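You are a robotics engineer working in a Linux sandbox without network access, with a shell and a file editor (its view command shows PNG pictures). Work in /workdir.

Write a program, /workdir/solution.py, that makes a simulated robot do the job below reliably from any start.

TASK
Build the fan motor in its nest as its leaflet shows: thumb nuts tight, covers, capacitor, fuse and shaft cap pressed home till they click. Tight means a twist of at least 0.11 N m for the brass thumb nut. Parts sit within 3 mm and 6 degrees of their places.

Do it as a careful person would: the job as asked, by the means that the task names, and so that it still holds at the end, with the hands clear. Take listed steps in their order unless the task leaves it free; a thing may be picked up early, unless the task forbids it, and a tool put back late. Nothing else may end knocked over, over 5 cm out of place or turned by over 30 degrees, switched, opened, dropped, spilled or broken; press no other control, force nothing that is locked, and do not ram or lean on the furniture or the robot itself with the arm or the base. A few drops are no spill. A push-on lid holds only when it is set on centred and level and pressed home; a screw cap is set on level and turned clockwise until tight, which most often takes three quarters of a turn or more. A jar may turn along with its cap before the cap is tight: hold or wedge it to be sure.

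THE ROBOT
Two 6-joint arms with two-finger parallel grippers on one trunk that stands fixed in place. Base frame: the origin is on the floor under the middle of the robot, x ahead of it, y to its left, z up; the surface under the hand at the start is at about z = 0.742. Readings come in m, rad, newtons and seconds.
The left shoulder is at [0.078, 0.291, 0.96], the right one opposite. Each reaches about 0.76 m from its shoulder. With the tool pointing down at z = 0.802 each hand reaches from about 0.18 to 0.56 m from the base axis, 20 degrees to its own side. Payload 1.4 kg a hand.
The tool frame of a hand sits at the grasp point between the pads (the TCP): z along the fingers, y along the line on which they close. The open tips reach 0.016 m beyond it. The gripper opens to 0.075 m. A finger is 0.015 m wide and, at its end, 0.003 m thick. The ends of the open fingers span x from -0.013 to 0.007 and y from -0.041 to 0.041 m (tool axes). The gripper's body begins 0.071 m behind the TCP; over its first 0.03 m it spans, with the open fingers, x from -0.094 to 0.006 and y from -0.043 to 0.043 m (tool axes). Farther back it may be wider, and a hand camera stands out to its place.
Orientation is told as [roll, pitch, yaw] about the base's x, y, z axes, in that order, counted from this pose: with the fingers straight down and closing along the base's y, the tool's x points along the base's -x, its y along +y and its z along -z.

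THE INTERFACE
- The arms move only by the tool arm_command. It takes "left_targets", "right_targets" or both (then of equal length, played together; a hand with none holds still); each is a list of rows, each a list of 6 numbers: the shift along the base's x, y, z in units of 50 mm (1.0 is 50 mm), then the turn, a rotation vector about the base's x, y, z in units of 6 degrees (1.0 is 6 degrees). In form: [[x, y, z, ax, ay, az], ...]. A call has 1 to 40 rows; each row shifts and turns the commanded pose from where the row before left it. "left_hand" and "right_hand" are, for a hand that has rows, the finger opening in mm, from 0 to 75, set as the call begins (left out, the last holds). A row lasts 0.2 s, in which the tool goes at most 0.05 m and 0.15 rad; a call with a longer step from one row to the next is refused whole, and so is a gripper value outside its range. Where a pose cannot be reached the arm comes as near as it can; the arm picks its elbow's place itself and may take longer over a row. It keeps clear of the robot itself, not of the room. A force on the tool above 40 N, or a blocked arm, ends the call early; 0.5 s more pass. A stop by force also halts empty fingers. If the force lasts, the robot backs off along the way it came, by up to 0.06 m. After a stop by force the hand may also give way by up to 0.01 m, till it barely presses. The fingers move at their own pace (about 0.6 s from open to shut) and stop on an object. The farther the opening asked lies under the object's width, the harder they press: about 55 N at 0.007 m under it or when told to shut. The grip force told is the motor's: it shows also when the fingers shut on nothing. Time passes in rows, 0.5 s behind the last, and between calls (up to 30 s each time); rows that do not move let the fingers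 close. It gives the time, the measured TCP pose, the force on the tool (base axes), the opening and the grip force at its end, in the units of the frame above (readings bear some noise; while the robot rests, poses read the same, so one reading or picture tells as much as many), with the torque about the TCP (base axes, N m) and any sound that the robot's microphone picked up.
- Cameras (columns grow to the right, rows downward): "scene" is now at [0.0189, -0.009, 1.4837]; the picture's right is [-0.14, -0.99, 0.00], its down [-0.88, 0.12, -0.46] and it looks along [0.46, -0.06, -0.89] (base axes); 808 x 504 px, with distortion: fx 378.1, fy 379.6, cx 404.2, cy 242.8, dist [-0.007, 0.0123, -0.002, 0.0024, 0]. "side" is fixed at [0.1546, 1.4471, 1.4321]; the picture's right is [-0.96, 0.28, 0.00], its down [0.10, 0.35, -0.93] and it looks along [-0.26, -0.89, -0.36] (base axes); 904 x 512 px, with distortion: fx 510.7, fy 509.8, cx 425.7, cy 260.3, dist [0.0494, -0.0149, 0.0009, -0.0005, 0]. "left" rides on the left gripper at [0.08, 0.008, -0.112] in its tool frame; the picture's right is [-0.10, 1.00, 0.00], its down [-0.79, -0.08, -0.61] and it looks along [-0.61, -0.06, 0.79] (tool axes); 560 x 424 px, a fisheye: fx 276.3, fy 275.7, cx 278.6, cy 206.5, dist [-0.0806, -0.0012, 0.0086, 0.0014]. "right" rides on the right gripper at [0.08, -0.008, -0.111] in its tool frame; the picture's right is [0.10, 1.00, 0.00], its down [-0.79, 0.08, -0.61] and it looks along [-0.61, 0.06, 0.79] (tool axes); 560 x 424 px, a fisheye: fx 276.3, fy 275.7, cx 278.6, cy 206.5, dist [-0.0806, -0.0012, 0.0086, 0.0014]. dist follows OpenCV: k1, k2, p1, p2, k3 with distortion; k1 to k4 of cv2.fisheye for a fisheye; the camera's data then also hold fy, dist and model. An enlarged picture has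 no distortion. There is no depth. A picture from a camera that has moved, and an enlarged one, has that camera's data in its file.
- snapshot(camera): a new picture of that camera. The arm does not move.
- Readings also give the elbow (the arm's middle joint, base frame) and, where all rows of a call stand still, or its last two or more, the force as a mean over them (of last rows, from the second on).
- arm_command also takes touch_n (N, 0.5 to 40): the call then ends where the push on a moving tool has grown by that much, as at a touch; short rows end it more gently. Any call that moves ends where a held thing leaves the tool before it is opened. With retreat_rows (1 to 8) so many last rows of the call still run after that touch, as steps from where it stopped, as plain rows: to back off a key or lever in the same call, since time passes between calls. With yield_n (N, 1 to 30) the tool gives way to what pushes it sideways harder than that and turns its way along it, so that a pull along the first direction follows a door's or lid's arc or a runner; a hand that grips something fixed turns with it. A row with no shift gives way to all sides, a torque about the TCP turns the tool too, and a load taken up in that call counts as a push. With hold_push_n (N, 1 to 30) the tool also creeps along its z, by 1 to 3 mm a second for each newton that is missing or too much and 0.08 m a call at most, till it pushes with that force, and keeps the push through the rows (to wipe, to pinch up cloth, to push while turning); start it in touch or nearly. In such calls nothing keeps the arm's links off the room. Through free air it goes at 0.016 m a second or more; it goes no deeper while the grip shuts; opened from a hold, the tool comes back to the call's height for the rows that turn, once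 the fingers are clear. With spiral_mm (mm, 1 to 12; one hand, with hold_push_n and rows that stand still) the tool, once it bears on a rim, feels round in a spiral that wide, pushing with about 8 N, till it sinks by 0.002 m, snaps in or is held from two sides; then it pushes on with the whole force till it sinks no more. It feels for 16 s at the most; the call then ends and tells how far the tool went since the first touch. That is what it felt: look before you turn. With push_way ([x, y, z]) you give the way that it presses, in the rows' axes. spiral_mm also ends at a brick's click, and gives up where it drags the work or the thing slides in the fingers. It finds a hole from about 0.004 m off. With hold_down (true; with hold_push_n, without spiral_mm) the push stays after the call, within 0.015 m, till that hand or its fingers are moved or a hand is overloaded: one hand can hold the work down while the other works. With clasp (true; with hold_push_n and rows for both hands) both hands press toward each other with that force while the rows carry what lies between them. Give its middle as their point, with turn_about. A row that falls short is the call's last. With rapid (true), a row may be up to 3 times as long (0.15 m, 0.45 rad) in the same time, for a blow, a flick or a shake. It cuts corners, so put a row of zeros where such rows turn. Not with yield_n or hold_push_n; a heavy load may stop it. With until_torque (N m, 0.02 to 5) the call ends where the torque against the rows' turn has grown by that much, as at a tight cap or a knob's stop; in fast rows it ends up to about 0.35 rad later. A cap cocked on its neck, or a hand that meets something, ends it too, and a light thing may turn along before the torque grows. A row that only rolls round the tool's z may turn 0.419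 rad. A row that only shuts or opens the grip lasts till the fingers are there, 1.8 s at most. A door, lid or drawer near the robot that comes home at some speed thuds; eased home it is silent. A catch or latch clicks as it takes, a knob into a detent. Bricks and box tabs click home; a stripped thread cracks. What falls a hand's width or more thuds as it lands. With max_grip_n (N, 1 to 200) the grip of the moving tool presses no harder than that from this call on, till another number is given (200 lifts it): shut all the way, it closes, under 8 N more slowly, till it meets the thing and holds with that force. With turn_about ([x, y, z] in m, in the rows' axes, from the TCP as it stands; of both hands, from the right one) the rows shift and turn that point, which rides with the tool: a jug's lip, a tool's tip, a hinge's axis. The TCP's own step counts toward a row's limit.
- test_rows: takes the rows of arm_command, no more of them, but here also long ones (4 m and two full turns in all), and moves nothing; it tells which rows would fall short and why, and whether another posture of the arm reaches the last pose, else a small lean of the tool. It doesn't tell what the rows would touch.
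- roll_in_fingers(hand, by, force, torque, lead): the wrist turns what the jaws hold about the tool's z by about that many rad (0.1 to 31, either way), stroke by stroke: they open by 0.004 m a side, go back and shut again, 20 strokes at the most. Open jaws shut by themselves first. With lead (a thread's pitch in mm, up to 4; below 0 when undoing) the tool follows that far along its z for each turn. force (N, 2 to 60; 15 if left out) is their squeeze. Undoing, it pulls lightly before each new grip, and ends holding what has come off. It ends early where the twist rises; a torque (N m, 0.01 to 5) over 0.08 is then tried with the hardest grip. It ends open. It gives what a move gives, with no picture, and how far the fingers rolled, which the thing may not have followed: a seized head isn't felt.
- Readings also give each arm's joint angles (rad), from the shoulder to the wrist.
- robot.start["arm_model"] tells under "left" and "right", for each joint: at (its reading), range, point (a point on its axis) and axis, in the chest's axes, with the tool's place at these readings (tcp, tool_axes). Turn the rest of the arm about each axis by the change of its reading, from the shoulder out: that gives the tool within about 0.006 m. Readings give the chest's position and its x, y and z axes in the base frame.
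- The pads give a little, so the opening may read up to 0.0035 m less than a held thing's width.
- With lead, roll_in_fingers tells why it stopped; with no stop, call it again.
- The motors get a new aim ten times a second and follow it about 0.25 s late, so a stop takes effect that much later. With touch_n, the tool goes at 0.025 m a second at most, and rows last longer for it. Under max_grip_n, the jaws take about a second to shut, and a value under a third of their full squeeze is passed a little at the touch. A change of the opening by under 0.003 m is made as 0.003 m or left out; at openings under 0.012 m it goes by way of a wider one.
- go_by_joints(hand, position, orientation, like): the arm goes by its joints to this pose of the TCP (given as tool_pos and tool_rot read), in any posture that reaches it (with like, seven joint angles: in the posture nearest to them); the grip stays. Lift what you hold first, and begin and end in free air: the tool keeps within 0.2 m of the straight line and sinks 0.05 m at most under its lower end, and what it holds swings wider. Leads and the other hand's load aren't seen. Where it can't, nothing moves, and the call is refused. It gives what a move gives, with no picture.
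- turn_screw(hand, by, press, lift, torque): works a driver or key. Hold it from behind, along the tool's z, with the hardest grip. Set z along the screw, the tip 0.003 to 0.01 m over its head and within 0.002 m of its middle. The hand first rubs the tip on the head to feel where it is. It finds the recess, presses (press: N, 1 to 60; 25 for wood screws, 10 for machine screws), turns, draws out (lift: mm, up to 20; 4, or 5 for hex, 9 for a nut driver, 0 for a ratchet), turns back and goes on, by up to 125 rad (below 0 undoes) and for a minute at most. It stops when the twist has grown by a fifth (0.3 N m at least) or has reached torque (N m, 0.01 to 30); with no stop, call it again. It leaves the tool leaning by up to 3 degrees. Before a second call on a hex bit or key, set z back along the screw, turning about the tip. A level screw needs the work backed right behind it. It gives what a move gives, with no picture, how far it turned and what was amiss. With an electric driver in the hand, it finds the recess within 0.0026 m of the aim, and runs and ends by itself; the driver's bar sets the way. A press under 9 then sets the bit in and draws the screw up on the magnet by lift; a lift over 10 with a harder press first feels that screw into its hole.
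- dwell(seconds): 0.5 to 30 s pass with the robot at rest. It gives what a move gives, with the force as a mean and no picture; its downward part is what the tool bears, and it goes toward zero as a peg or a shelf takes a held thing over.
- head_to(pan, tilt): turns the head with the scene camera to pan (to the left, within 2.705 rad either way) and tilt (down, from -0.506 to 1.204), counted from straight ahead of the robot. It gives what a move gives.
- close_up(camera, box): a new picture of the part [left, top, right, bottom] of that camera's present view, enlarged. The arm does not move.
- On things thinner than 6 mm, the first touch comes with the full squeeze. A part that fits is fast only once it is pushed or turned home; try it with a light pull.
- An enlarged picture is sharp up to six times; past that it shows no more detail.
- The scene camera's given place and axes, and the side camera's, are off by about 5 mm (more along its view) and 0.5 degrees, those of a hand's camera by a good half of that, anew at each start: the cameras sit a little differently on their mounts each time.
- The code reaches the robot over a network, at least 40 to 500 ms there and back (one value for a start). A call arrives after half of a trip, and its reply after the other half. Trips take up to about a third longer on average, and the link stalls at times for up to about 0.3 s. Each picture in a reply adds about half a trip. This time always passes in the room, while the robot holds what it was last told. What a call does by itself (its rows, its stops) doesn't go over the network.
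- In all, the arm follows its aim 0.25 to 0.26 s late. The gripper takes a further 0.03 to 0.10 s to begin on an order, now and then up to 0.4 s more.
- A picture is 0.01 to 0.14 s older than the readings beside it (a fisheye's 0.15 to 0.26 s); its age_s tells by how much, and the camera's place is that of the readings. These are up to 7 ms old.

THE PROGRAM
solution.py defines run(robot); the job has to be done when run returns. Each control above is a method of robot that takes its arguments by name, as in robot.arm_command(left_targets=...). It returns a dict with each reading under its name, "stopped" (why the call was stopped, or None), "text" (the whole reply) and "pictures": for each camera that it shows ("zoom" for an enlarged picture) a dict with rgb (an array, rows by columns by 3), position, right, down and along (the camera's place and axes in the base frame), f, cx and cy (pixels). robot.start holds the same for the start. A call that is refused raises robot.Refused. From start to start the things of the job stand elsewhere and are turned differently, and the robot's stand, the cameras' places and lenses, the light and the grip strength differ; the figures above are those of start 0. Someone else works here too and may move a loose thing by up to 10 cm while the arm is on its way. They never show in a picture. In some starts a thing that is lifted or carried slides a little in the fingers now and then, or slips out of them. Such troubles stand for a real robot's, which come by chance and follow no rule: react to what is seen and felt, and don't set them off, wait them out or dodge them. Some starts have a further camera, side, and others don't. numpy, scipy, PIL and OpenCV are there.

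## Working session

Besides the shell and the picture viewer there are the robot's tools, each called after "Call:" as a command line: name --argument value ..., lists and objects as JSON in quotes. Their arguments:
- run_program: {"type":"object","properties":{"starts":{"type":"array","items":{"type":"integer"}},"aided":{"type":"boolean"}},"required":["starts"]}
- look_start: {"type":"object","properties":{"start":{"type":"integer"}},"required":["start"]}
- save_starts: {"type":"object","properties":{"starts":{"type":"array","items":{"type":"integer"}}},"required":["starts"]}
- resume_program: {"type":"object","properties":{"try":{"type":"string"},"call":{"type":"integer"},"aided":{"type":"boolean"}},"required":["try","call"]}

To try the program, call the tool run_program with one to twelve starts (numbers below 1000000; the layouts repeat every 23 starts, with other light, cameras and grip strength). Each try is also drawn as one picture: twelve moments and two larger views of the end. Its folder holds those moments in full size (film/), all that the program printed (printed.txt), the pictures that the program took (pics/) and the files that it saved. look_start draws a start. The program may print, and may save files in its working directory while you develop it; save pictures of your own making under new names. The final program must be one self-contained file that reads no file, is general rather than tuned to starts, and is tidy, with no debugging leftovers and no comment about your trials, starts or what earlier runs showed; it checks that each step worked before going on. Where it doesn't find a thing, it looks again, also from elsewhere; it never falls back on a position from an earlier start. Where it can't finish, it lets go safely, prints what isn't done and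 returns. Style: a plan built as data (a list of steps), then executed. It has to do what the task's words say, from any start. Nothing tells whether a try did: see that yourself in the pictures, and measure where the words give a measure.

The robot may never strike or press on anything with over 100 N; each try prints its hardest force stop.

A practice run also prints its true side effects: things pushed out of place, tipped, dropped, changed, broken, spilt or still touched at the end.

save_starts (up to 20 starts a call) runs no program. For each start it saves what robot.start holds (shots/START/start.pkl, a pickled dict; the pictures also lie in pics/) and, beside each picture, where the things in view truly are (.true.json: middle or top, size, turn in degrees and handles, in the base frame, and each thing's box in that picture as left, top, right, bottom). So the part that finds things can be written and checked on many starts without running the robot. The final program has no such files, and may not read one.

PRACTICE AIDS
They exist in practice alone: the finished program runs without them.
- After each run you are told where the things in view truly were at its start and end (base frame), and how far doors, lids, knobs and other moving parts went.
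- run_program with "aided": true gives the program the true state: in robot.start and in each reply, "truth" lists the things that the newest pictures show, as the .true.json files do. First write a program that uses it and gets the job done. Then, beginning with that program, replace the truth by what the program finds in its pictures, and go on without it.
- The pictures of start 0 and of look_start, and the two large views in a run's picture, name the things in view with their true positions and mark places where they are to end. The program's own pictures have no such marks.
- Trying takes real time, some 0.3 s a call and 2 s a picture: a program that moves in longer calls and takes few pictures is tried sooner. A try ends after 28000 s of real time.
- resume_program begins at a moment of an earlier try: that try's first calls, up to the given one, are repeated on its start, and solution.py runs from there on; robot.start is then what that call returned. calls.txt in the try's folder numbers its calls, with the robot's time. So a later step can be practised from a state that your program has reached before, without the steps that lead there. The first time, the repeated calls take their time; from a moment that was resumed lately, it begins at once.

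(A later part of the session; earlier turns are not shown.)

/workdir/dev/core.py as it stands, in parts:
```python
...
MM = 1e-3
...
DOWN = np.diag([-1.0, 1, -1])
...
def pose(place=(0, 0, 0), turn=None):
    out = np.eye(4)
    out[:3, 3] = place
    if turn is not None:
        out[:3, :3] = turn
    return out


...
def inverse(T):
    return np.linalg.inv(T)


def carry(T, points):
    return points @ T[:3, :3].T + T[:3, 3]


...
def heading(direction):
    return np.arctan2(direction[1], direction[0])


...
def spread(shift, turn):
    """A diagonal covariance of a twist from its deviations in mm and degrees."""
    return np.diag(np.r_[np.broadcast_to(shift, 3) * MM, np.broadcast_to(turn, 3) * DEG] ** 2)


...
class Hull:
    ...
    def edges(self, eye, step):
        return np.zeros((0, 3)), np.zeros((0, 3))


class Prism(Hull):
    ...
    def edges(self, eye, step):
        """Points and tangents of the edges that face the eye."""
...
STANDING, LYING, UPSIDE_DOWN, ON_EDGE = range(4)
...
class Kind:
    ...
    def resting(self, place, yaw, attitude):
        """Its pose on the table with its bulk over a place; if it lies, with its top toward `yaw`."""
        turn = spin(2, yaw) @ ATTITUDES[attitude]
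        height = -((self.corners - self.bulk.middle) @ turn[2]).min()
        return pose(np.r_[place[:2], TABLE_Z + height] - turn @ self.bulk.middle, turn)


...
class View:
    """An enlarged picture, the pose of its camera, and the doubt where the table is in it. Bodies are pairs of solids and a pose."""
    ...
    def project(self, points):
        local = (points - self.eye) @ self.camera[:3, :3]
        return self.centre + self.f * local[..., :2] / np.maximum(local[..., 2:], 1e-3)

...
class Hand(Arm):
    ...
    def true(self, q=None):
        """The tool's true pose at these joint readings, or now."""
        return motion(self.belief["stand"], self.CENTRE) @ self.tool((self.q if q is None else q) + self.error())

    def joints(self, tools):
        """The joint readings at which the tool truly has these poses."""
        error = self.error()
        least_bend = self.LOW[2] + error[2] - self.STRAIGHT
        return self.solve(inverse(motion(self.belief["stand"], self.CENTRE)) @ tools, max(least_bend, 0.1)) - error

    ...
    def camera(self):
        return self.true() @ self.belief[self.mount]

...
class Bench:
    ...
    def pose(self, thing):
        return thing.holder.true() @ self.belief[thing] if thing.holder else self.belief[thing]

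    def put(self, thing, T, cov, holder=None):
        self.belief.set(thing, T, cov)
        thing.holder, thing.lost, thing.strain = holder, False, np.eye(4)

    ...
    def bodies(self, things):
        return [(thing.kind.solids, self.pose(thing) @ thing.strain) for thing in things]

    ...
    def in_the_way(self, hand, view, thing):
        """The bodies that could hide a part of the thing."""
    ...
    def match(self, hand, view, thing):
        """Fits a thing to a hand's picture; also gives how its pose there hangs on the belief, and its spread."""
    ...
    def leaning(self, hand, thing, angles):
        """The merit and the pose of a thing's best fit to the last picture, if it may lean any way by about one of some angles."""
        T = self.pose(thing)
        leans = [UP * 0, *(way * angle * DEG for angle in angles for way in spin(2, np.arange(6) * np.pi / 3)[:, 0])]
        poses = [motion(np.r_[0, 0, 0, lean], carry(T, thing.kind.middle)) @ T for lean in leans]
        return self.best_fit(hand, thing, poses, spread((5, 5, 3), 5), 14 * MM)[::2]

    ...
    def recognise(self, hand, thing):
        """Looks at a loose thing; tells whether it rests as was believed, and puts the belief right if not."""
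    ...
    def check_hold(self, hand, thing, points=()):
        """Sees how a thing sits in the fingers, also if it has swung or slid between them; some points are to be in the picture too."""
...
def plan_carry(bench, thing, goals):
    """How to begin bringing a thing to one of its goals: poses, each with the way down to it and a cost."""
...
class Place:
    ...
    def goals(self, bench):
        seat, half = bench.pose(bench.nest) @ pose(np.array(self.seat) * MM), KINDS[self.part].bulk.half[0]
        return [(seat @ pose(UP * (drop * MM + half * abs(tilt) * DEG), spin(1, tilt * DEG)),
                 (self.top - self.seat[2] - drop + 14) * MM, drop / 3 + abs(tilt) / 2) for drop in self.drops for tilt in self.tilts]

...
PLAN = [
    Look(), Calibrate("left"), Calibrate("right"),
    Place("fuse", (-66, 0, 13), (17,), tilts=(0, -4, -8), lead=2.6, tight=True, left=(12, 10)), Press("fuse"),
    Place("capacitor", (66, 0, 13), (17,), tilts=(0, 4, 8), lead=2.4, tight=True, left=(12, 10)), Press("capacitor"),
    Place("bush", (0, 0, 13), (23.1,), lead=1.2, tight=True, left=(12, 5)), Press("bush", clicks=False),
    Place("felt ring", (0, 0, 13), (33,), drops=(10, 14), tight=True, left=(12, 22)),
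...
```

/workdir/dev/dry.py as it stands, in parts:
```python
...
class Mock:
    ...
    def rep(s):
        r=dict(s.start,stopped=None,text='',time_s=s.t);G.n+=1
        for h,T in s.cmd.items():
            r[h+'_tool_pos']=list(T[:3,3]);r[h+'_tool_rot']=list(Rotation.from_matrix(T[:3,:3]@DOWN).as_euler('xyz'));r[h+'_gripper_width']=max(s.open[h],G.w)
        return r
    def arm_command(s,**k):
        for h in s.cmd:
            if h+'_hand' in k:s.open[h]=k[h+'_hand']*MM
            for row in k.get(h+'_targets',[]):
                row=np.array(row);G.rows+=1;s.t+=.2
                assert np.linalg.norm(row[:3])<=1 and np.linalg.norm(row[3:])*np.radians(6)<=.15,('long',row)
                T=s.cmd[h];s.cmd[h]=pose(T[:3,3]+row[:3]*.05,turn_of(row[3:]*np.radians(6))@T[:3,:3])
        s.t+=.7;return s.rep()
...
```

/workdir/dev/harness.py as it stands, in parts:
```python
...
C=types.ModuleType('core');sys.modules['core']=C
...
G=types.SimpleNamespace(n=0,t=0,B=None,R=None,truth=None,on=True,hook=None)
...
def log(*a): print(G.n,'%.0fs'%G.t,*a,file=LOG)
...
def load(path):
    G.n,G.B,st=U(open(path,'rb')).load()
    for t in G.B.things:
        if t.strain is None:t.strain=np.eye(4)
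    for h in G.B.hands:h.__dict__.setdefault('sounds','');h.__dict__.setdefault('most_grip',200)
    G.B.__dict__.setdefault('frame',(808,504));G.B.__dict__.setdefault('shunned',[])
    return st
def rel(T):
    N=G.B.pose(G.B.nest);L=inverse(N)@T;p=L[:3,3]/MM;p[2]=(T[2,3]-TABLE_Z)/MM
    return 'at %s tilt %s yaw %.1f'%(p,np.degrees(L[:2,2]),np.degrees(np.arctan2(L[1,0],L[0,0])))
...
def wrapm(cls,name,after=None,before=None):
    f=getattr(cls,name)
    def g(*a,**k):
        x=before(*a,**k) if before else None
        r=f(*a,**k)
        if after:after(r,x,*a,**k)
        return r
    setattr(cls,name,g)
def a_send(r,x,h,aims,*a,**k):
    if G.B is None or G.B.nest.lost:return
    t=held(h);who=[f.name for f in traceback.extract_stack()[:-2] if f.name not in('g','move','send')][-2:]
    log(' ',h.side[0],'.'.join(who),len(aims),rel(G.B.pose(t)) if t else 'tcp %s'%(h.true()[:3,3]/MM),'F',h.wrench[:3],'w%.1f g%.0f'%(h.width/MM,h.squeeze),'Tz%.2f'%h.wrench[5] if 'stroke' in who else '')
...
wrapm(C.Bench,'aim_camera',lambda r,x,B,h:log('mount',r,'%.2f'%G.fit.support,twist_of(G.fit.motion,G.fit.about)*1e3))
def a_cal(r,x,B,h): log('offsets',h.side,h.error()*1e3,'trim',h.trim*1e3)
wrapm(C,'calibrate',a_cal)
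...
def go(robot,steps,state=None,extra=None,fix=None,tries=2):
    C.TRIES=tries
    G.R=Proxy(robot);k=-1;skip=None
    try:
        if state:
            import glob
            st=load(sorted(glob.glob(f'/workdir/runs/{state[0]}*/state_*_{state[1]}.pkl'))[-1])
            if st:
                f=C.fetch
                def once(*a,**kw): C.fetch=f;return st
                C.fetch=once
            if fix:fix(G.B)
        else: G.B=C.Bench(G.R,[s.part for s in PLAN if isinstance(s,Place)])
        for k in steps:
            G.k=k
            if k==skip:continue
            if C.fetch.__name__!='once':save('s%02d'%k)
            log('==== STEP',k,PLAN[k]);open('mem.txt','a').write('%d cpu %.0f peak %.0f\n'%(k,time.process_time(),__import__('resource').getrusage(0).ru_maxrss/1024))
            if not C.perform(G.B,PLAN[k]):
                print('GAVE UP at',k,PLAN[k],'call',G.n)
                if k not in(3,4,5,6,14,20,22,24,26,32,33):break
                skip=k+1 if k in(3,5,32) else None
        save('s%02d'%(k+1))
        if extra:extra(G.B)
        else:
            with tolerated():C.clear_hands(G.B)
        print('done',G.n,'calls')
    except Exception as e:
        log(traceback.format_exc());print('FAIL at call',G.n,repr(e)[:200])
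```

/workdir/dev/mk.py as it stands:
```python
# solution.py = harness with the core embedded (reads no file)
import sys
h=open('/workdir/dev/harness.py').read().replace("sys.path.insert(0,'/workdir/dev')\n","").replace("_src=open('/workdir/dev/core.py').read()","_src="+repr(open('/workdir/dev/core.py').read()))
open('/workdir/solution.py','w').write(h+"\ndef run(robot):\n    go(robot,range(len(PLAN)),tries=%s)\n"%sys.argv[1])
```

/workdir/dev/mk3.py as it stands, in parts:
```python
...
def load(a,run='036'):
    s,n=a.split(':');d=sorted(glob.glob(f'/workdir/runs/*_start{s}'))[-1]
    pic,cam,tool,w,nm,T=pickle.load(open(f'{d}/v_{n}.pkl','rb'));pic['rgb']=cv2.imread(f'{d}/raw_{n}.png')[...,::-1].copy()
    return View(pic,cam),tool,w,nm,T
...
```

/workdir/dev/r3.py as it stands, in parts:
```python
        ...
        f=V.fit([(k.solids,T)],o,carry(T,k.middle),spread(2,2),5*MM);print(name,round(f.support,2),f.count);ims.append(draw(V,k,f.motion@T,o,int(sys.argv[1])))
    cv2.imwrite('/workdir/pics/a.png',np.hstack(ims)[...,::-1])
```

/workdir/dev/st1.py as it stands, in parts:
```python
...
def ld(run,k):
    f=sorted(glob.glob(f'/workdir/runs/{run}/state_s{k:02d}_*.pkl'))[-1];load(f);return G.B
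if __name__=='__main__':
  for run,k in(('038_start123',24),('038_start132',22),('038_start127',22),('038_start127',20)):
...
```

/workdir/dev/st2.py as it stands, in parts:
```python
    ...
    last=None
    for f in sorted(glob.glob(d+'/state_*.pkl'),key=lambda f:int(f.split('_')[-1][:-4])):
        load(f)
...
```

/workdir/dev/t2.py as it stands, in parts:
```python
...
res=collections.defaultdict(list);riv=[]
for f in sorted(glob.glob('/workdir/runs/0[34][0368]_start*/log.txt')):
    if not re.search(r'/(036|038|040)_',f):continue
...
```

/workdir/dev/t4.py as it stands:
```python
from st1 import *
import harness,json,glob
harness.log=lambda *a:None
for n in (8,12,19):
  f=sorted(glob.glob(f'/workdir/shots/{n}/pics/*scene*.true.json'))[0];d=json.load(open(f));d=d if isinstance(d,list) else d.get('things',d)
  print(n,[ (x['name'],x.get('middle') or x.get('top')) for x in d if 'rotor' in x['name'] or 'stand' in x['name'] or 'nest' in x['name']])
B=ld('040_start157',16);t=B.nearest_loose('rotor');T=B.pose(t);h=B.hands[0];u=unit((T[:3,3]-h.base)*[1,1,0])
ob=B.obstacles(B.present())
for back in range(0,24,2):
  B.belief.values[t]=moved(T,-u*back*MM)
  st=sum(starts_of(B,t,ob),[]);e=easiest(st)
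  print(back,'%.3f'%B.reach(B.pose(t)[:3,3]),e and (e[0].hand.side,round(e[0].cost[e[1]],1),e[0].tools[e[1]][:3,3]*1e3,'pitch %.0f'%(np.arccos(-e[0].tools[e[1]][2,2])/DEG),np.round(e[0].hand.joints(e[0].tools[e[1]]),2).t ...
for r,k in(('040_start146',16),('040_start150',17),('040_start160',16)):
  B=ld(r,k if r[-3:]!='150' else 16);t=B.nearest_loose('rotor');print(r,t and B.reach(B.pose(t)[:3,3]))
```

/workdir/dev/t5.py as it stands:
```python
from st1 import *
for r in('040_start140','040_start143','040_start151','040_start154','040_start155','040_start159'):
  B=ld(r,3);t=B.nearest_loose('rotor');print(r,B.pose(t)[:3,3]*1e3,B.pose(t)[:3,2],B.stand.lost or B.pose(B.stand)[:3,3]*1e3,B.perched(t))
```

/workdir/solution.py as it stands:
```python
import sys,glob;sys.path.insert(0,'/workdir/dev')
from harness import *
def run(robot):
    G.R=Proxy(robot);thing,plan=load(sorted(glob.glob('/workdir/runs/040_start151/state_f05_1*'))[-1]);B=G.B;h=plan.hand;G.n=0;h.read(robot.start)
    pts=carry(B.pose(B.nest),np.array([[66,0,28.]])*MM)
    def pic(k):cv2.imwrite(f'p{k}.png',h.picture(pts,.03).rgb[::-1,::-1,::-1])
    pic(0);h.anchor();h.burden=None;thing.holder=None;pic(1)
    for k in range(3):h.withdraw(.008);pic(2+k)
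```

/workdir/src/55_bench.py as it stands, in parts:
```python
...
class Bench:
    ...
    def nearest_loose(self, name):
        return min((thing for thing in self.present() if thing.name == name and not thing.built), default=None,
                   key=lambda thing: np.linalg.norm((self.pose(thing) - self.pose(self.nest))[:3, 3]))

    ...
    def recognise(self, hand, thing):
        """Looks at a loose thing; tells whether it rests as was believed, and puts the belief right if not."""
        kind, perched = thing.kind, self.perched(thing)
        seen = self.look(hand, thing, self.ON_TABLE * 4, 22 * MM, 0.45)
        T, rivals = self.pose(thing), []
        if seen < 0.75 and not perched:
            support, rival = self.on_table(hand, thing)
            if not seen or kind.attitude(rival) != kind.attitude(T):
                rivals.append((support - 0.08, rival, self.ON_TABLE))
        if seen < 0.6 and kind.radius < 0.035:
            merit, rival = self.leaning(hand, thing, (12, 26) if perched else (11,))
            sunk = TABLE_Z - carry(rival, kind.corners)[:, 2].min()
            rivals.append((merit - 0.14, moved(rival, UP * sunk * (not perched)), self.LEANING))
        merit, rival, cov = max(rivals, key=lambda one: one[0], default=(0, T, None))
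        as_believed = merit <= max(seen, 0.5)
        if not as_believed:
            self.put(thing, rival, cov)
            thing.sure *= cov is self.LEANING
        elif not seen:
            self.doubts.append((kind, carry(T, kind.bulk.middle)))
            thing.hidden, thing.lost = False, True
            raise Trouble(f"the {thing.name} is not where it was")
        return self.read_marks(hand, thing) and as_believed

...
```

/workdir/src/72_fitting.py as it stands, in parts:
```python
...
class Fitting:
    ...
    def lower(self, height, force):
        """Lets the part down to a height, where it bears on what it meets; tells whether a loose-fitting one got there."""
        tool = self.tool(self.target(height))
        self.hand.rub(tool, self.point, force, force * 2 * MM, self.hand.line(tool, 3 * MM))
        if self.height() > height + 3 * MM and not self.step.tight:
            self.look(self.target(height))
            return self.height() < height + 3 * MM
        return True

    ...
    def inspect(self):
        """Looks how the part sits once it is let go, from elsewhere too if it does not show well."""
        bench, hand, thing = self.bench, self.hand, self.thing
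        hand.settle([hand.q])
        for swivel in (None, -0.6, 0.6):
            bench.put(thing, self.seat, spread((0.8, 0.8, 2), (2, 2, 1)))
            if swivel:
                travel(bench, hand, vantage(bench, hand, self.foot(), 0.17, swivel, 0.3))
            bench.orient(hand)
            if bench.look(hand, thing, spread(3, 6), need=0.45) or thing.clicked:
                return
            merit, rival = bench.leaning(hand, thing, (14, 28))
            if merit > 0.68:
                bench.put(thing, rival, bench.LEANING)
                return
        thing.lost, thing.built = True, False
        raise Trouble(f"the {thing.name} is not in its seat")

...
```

```bash
cd /workdir/dev; cat > rp.py <<'E'
# replay a look on its picture: python rp.py RUN:CALL:what ...
from st1 import *
import harness,re
def setup(run,n):
    d=f'/workdir/runs/{run}';f=max((x for x in glob.glob(d+'/state_*.pkl') if int(x.split('_')[-1][:-4])<=n),key=lambda x:int(x.split('_')[-1][:-4]));load(f);B=G.B
    pic,cam,tool,w,name,T=pickle.load(open(f'{d}/v_{n}.pkl','rb'));pic['rgb']=cv2.imread(f'{d}/raw_{n}.png')[...,::-1].copy()
    side=[l for l in open(d+'/log.txt') if re.match(r'\d+ \S+ +[lr] ',l) and int(l.split()[0])<=n][-1].split()[2]
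    h=B.hands['lr'.index(side)];h.q=h.joints(tool);h.width=w;B.belief.values[h.mount]=inverse(h.true())@cam
    for t in B.things:
        if t.holder:t.holder=None;t.lost=True
    t=min((t for t in B.things if t.name==name and not t.built),key=lambda t:np.linalg.norm((B.pose(t)-T)[:3,3]) if not t.lost else .05)
    V=View(pic,cam,spread((0,0,2),.7));h.picture=lambda *a:V
    return B,h,t,T,V
if __name__=='__main__':
  harness.log=lambda *a:print('   ',*a) if 'see' in a[0] else None;ims=[]
  for a in sys.argv[1:]:
    run,n,what=a.split(':');B,h,t,T,V=setup(run,int(n));print(a,t.name);t0=time.process_time()
    try:
        if what=='r':B.put(t,T,B.ON_TABLE);print('  ->',B.recognise(h,t),rel(B.pose(t)))
        if what=='h':B.put(t,inverse(h.true())@T,B.IN_HAND,h);B.check_hold(h,t);print('  ->',rel(B.pose(t)))
        if what=='l':B.put(t,T,B.LEANING);B.view=V;m,r=B.leaning(h,t,(14,28));B.put(t,r,B.LEANING);print('  -> %.2f'%m,rel(r))
    except Trouble as e:print('  ->',e)
    print('   %.1fs'%(time.process_time()-t0));V.camera=h.camera();im=(255*(V.rgb/255.)**.7).astype(np.uint8)
    for u in V.project(V.edges(B.bodies([t]),B.in_the_way(h,V,t),9)[0]):cv2.circle(im,tuple(int(round(x*16)) for x in u),30,(255,0,255),-1,cv2.LINE_AA,4)
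    ims.append(cv2.resize(im[::-1,::-1,::-1],(300,300),interpolation=cv2.INTER_AREA))
  cv2.imwrite('/workdir/pics/a.png',np.hstack(ims))
E
python rp.py 040_start158:593:r 040_start159:967:r 040_start152:357:r 040_start157:197:l 040_start143:299:h 040_start152:77:h 2>&1 | cut -c1-170; grep -h -A0 "lower.rub" ../runs/0{38,40}_*/log.txt | awk '{for(i=1;i<=NF;i++) if($i ~ /\]$/){z=$i; sub(/\]/,"",z); if(z+0>13.5 && z+0<21 && $0 ~ /w[67]\./) printf "%s ", z; break}}'
```

```text
040_start158:593:r spacer
       see spacer NO sup 0.33 n205 d [ 1.3 -2.5  1.5] [-0.1 -0.8  0.1] at [ -42.8 -225.    -0. ] tilt [ 0. -0.] yaw 45.4
       see spacer NO sup 0.38 n205 d [ 1.5 -2.8  1.2] [ 0.6 -2.9 -0.7] at [ -42.8 -225.    -0. ] tilt [ 0. -0.] yaw 45.4
  -> False at [ -41.5 -223.8    1.9] tilt [ -0.6 -13.6] yaw 45.8
   0.7s
040_start159:967:r bush
       see bush NO sup 0.24 n192 d [-0.6  2.2  0.6] [-0.1 -0.4 -0. ] at [ 145.2 -229.8   -0. ] tilt [ 0. -0.] yaw 45.1
       see bush NO sup 0.31 n189 d [ 0.2  3.1 -0.3] [ 2.  -2.  -0.8] at [ 145.2 -229.8   -0. ] tilt [ 0. -0.] yaw 45.1
  -> False at [ 143.3 -223.4    2.1] tilt [  0.3 -14.9] yaw 42.6
   0.6s
040_start152:357:r spacer
       see spacer NO sup 0.16 n206 d [ -7.7 -10.5  10.2] [-1.1 -0.7 -6.1] at [ 0.1  1.3 38.8] tilt [ -4.9 -11.5] yaw 59.8
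       see spacer NO sup 0.22 n206 d [-8.6 -9.5 11.1] [ -1.2   0.3 -18. ] at [ 0.1  1.3 38.8] tilt [ -4.9 -11.5] yaw 59.8
  -> False at [ 5.2 10.8 37.3] tilt [ 7.3 14.8] yaw 59.8
   1.5s
040_start157:197:l capacitor
  -> 0.67 at [68.7  1.4 18.6] tilt [-16.8  -6.5] yaw -1.1
   1.1s
040_start143:299:h rotor
       see rotor ok sup 0.40 n176 d [-7.9  1.5 -2.5] [ 0.4 -2.3  0.2] at [121.6  77.9  34.8] tilt [-0.  -2.6] yaw 90.7
       see rotor ok sup 0.87 n150 d [ 0. -0. -0.] [-0.  0. -0.] at [123.6  81.4   0.8] tilt [-0.4 -0.1] yaw 90.7
  -> at [123.6  81.4   0.8] tilt [-0.4 -0.1] yaw 90.7
   2.4s
040_start152:77:h fuse
       see fuse ok sup 0.59 n127 d [-0.2  1.   0.2] [ 0.2 -1.8  0.2] at [-67.   -0.3  14.8] tilt [ 0.3 -1.7] yaw -0.1
  -> at [-67.   -0.3  14.8] tilt [ 0.3 -1.7] yaw -0.1
   1.2s
17.3 14.4 13.9 13.9 14.3 15.5 14.1 14.5 14.7 15.2 13.8 15.4 14.1 
```

View /workdir/pics/a.png

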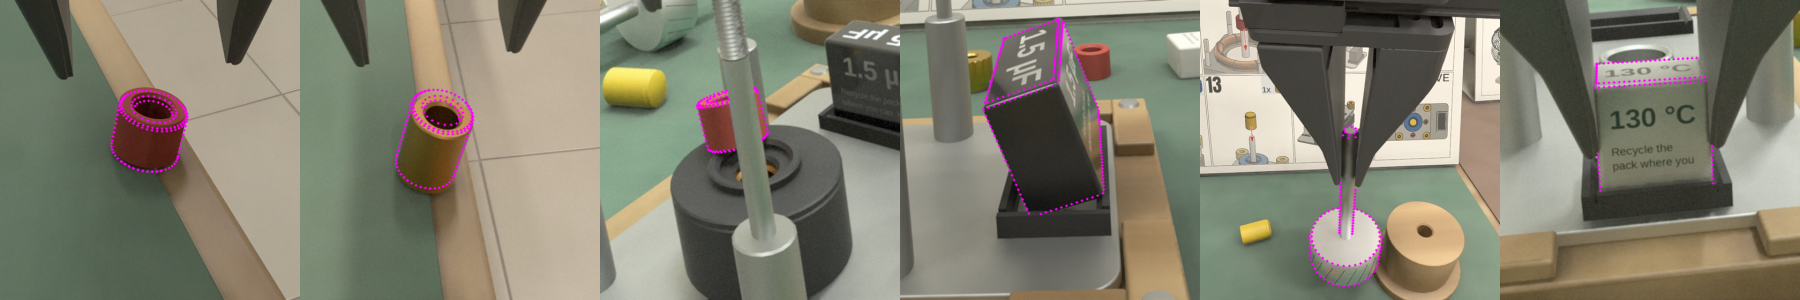

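```bash
cd /workdir; cat > /tmp/e3.py <<'E'
import sys;sys.path.insert(0,'/workdir/dev')
from ed import *
rep('72_fitting.py','merit > 0.68','merit > 0.62')
rep('72_fitting.py','height + 3 * MM','height + 3.5 * MM',0)
rep('55_bench.py','''            thing.sure *= cov is self.LEANING
''','''            thing.sure = thing.sure if cov is self.LEANING else 0.0
''')
rep('/workdir/dev/harness.py','(3,4,5,6,14,20,22,24,26,32,33)','(3,4,5,6,15,21,23,25,27,33,34)')
rep('/workdir/dev/harness.py','k in(3,5,32)','k in(3,5,33)')
rep('/workdir/dev/harness.py',"not in('g','move','send')","not in('g','move','send','feel')")
rep('/workdir/dev/harness.py',"def a_cal(","""def a_anchor(r,x,h):
    if G.B and not G.B.nest.lost:print(G.n,h.side[0],'refused'*(x[2] is h.reply),(h.reading-x[0])[:3,3]*1e3,'trim',h.trim*1e3,'dt %.1f'%(G.t-x[1]),file=AL)
AL=open('anchor.txt','w',buffering=1);wrapm(C.Arm,'anchor',a_anchor,lambda h:(h.reading,G.t,h.reply))
def a_cal(""")
rep('/workdir/dev/dry.py',"    def arm_command(s,**k):","""    def go_by_joints(s,hand,position,orientation,like):
        s.cmd[hand]=pose(position,Rotation.from_euler('xyz',orientation).as_matrix()@DOWN);return s.rep()
    def arm_command(s,**k):""")
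E
python /tmp/e3.py; python dev/build.py; cd dev; (timeout 500 python dry.py 0 7 2>&1 | tail -5) & (timeout 500 python t4.py 2>&1 | sed -n 4,9p; cat > t6.py <<'E'
from st1 import *
import harness
harness.log=lambda *a:print(*a)
B=ld('040_start157',16);t=B.nearest_loose('rotor');C.plan_carry(B,t,PLAN[17].goals(B))
B=ld('040_start140',3);t=B.nearest_loose('fuse');C.plan_carry(B,t,PLAN[3].goals(B))
N=B.pose(B.nest);B.put(t,t.kind.resting((.4786,.2173),heading(carry(N,np.array([-46.6,33.3,0]))-N[:3,3]),LYING),B.ON_TABLE);C.plan_carry(B,t,PLAN[3].goals(B))
E
python t6.py); wait
```

```text
0 0.781 ('right', np.float64(10.5), array([778. ,  12.7, 871.1]), 'pitch 88', [0.41, 1.51, -1.09, -0.46, 0.1, 0.09])
2 0.779 ('right', np.float64(7.7), array([777.9,  14.4, 859.9]), 'pitch 92', [0.41, 1.57, -1.1, -0.58, 0.09, 0.1])
4 0.777 ('right', np.float64(6.7), array([776. ,  15.1, 861.1]), 'pitch 88', [0.41, 1.53, -1.08, -0.48, 0.09, 0.09])
6 0.775 ('right', np.float64(6.3), array([774.1,  15.8, 861.1]), 'pitch 88', [0.41, 1.51, -1.04, -0.51, 0.09, 0.09])
8 0.773 ('right', np.float64(6.1), array([772.3,  16.5, 861.1]), 'pitch 88', [0.42, 1.49, -1.0, -0.53, 0.09, 0.09])
10 0.771 ('right', np.float64(5.8), array([770.4,  17.2, 862.1]), 'pitch 84', [0.42, 1.47, -1.04, -0.4, 0.08, 0.08])
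PLAN rotor right pitch 88>88 final True cost 23.2 open 22 goal at [ 0.  -0.  14.3] tilt [0. 0.] yaw -0.0
PLAN fuse right pitch 10>10 final False cost 13.3 open 36 goal at [ 241.1 -145.1    7. ] tilt [-40.9 -40.1] yaw -105.0
PLAN fuse left pitch -42>48 final True cost 9.7 open 36 goal at [-66.  -0.  13.] tilt [-0.  0.] yaw -0.0
The capacitor is seen to be down, but no click was heard.
The black cover is seen to be down, but no click was heard.
The blue cover is seen to be down, but no click was heard.
The shaft cap is seen to be down, but no click was heard.
7 0:6/0 1:26/0 2:33/0 3:97/1 4:172/0 5:91/1 6:172/0 7:57/0 8:0/0 9:41/1 10:0/0 11:51/4 12:172/0 13:46/1 14:0/0 15:80/7 16:41/0 17:89/5 18:56/0 19:53/0 20:50/0 21:44/0 22:39/0 23:57/0 24:38/0 25:61/0 26:45/0 27:58/0 28:59/0 29:0/0 30:42/0 31:0/0 32:52/0 33:172/0 34:83/2 35:171/0 36:0/0 total 2259 1991
```

```bash
cd /workdir; python dev/mk.py 3; sed -i 's/go(robot,range(len(PLAN)),tries=3)/go(robot,range(7),tries=3)/' solution.py; tail -3 solution.py
```

```text
def run(robot):
    go(robot,range(7),tries=3)
```

Call:
run_program --starts '[157,158]'

```text
start 157: the program ran to its end; ended at 456 s after 196 calls; force stops 0; side effects: none; picture: runs/043_start157/film.png
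truly, at the start (base frame, m): stator middle [0.453, 0.304, 0.763], turned 54.0 degrees; rotor middle [0.778, 0.018, 0.809], turned 125.0 degrees; front motor shield middle [0.648, 0.024, 0.756], turned -55.0 degrees; bronze bush middle [0.431, 0.214, 0.752], turned -35.0 degrees; felt ring middle [0.281, 0.205, 0.75], turned 135.0 degrees; red spacer middle [0.682, 0.176, 0.748], turned -28.0 degrees; bronze bush middle [0.431, 0.047, 0.752], turned -85.0 degrees; felt ring middle [0.369, 0.245, 0.75], turned -98.0 degrees; red spacer middle [0.403, 0.003, 0.748], turned 124.0 degrees; brass thumb nut middle [0.638, 0.206, 0.749], turned -12.0 degrees; brass thumb nut middle [0.664, -0.142, 0.749], turned -113.0 degrees; brass thumb nut middle [0.612, -0.136, 0.749], turned 41.0 degrees; brass thumb nut middle [0.435, -0.018, 0.749], turned -52.0 degrees; black bearing cover middle [0.303, 0.134, 0.754], turned -169.0 degrees; blue bearing cover middle [0.459, 0.107, 0.754], turned -2.0 degrees; black capacitor middle [0.545, -0.008, 0.751], turned 151.0 degrees
truly, at the end (base frame, m): stator middle [0.453, 0.304, 0.763], turned 54.0 degrees; rotor middle [0.778, 0.018, 0.809], turned 125.0 degrees; front motor shield middle [0.648, 0.024, 0.756], turned -55.0 degrees; bronze bush middle [0.431, 0.214, 0.752], turned -35.0 degrees; felt ring middle [0.281, 0.205, 0.75], turned 135.0 degrees; red spacer middle [0.682, 0.176, 0.748], turned -28.0 degrees; bronze bush middle [0.431, 0.047, 0.752], turned -85.0 degrees; felt ring middle [0.369, 0.245, 0.75], turned -98.0 degrees; red spacer middle [0.403, 0.003, 0.748], turned 124.0 degrees; brass thumb nut middle [0.638, 0.206, 0.749], turned -12.0 degrees; brass thumb nut middle [0.664, -0.142, 0.749], turned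 -113.0 degrees; brass thumb nut middle [0.612, -0.136, 0.749], turned 41.0 degrees; brass thumb nut middle [0.435, -0.018, 0.749], turned -52.0 degrees; black bearing cover middle [0.303, 0.134, 0.754], turned -169.0 degrees; blue bearing cover middle [0.459, 0.107, 0.754], turned -2.0 degrees; black capacitor middle [0.593, 0.099, 0.77], turned 135.0 degrees
GAVE UP at 3 set the fuse in call 98
done 196 calls

start 158: the program ran to its end; ended at 389 s after 178 calls; force stops 0; side effects: none; picture: runs/043_start158/film.png
truly, at the start (base frame, m): stator middle [0.457, 0.224, 0.763], turned -142.0 degrees; rotor middle [0.645, -0.313, 0.765], turned 21.0 degrees; front motor shield middle [0.591, -0.106, 0.756], turned 49.0 degrees; bronze bush middle [0.392, 0.105, 0.752], turned -128.0 degrees; felt ring middle [0.295, 0.098, 0.75], turned -113.0 degrees; red spacer middle [0.323, -0.089, 0.748], turned 53.0 degrees; bronze bush middle [0.381, 0.052, 0.752], turned -171.0 degrees; felt ring middle [0.486, -0.081, 0.75], turned -83.0 degrees; red spacer middle [0.585, 0.092, 0.748], turned -88.0 degrees; brass thumb nut middle [0.622, 0.147, 0.749], turned -25.0 degrees; brass thumb nut middle [0.624, -0.18, 0.749], turned 4.0 degrees; brass thumb nut middle [0.735, -0.114, 0.749], turned 17.0 degrees; brass thumb nut middle [0.56, -0.178, 0.749], turned -35.0 degrees; black bearing cover middle [0.554, 0.18, 0.754], turned -39.0 degrees; blue bearing cover middle [0.349, -0.017, 0.754], turned -143.0 degrees; black capacitor middle [0.353, 0.171, 0.751], turned 140.0 degrees
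truly, at the end (base frame, m): stator middle [0.457, 0.224, 0.763], turned -142.0 degrees; rotor middle [0.645, -0.313, 0.765], turned 21.0 degrees; front motor shield middle [0.591, -0.106, 0.756], turned 49.0 degrees; bronze bush middle [0.392, 0.105, 0.752], turned -128.0 degrees; felt ring middle [0.295, 0.098, 0.75], turned -113.0 degrees; red spacer middle [0.323, -0.089, 0.748], turned 53.0 degrees; bronze bush middle [0.381, 0.052, 0.752], turned -171.0 degrees; felt ring middle [0.486, -0.081, 0.75], turned -83.0 degrees; red spacer middle [0.585, 0.092, 0.748], turned -88.0 degrees; brass thumb nut middle [0.622, 0.147, 0.749], turned -25.0 degrees; brass thumb nut middle [0.624, -0.18, 0.749], turned 4.0 degrees; brass thumb nut middle [0.735, -0.114, 0.749], turned 17.0 degrees; brass thumb nut middle [0.56, -0.178, 0.749], turned -35.0 degrees; black bearing cover middle [0.554, 0.18, 0.754], turned -39.0 degrees; blue bearing cover middle [0.349, -0.017, 0.754], turned -143.0 degrees; black capacitor middle [0.558, -0.007, 0.77], turned -45.0 degrees
done 178 calls
```

```bash
cd /workdir; bash dev/s.sh 043_start157; cat runs/043_start157/anchor.txt | head -40
```

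```text
# 043_start157
0@0 find lost []; 1@6 find; 2@17 find; 3@30 fuse NONE NONE l50>50 !50 the fingers did not close on the fuse lost [] NONE NONE NONE NONE l53>53 !67 the fingers do not get down to the fuse lost [] NONE NONE NONE NONE l48>48 !93 the fingers did not close on the fuse lost []; 5@98 capacitor l26>26* l-38>52* r48>48 r48>48^rrrr; 6@180 press THUMB (snap) | end 196 456s
9 l  [-0.3 -0.3  0.2] trim [ 0.8 -1.9 -1.8  0.6  0.   1.1] dt 1.0
12 l  [ 0.  -0.1  0.1] trim [-0.8 -4.3 -0.6 -1.3 -0.1 -0.9] dt 1.4
15 l  [-0.1 -0.4  0. ] trim [-0.5 -3.7 -0.8 -0.1  0.2 -0.7] dt 1.4
21 r  [ 0.3 -0.4 -0.1] trim [-0.4  0.1 -0.2 -0.3  0.6 -0.7] dt 0.9
25 r  [ 0.1 -0.1  0.1] trim [-0.7 -1.6 -0.8  0.3 -0.2 -0.5] dt 1.4
28 r  [ 0.  -0.1 -0.2] trim [-0.6 -1.7 -2.1  0.2 -1.3  0.8] dt 1.4
32 l  [1.3 2.4 0.2] trim [ 0.3 -2.5 -1.2 -0.3 -0.3  0.4] dt 0.8
56 l  [ 0.1 -0.3 -0.2] trim [-1.8 -2.4  2.4  1.5  0.1 -0.6] dt 6.8
73 l  [ 0.2  1.1 -0.1] trim [-0.3 -1.   3.7  1.2 -0.7  0.4] dt 5.7
99 l  [ 0.4  2.2 -0.1] trim [ 0.7 -5.   1.5 -2.  -0.5  0.4] dt 5.2
113 l  [1.5 0.2 2. ] trim [ -0.4 -14.8  -7.6   0.3   0.9   1.6] dt 2.4
120 l  [ 1.3 -0.4  0.6] trim [  0.4 -10.1  -5.   -1.4   0.7   0. ] dt 1.6
131 l  [0.1 0.1 0. ] trim [-0.8 -4.  -0.8 -0.3  1.6  2.3] dt 1.3
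140 r  [-2.   2.9  0.2] trim [ -0.1 -10.6   1.9  -0.5   0.4   2.1] dt 0.9
152 r  [-0.2  0.2  0. ] trim [-1.2 -2.4 -3.6 -0.7  3.1  0.6] dt 1.9
```

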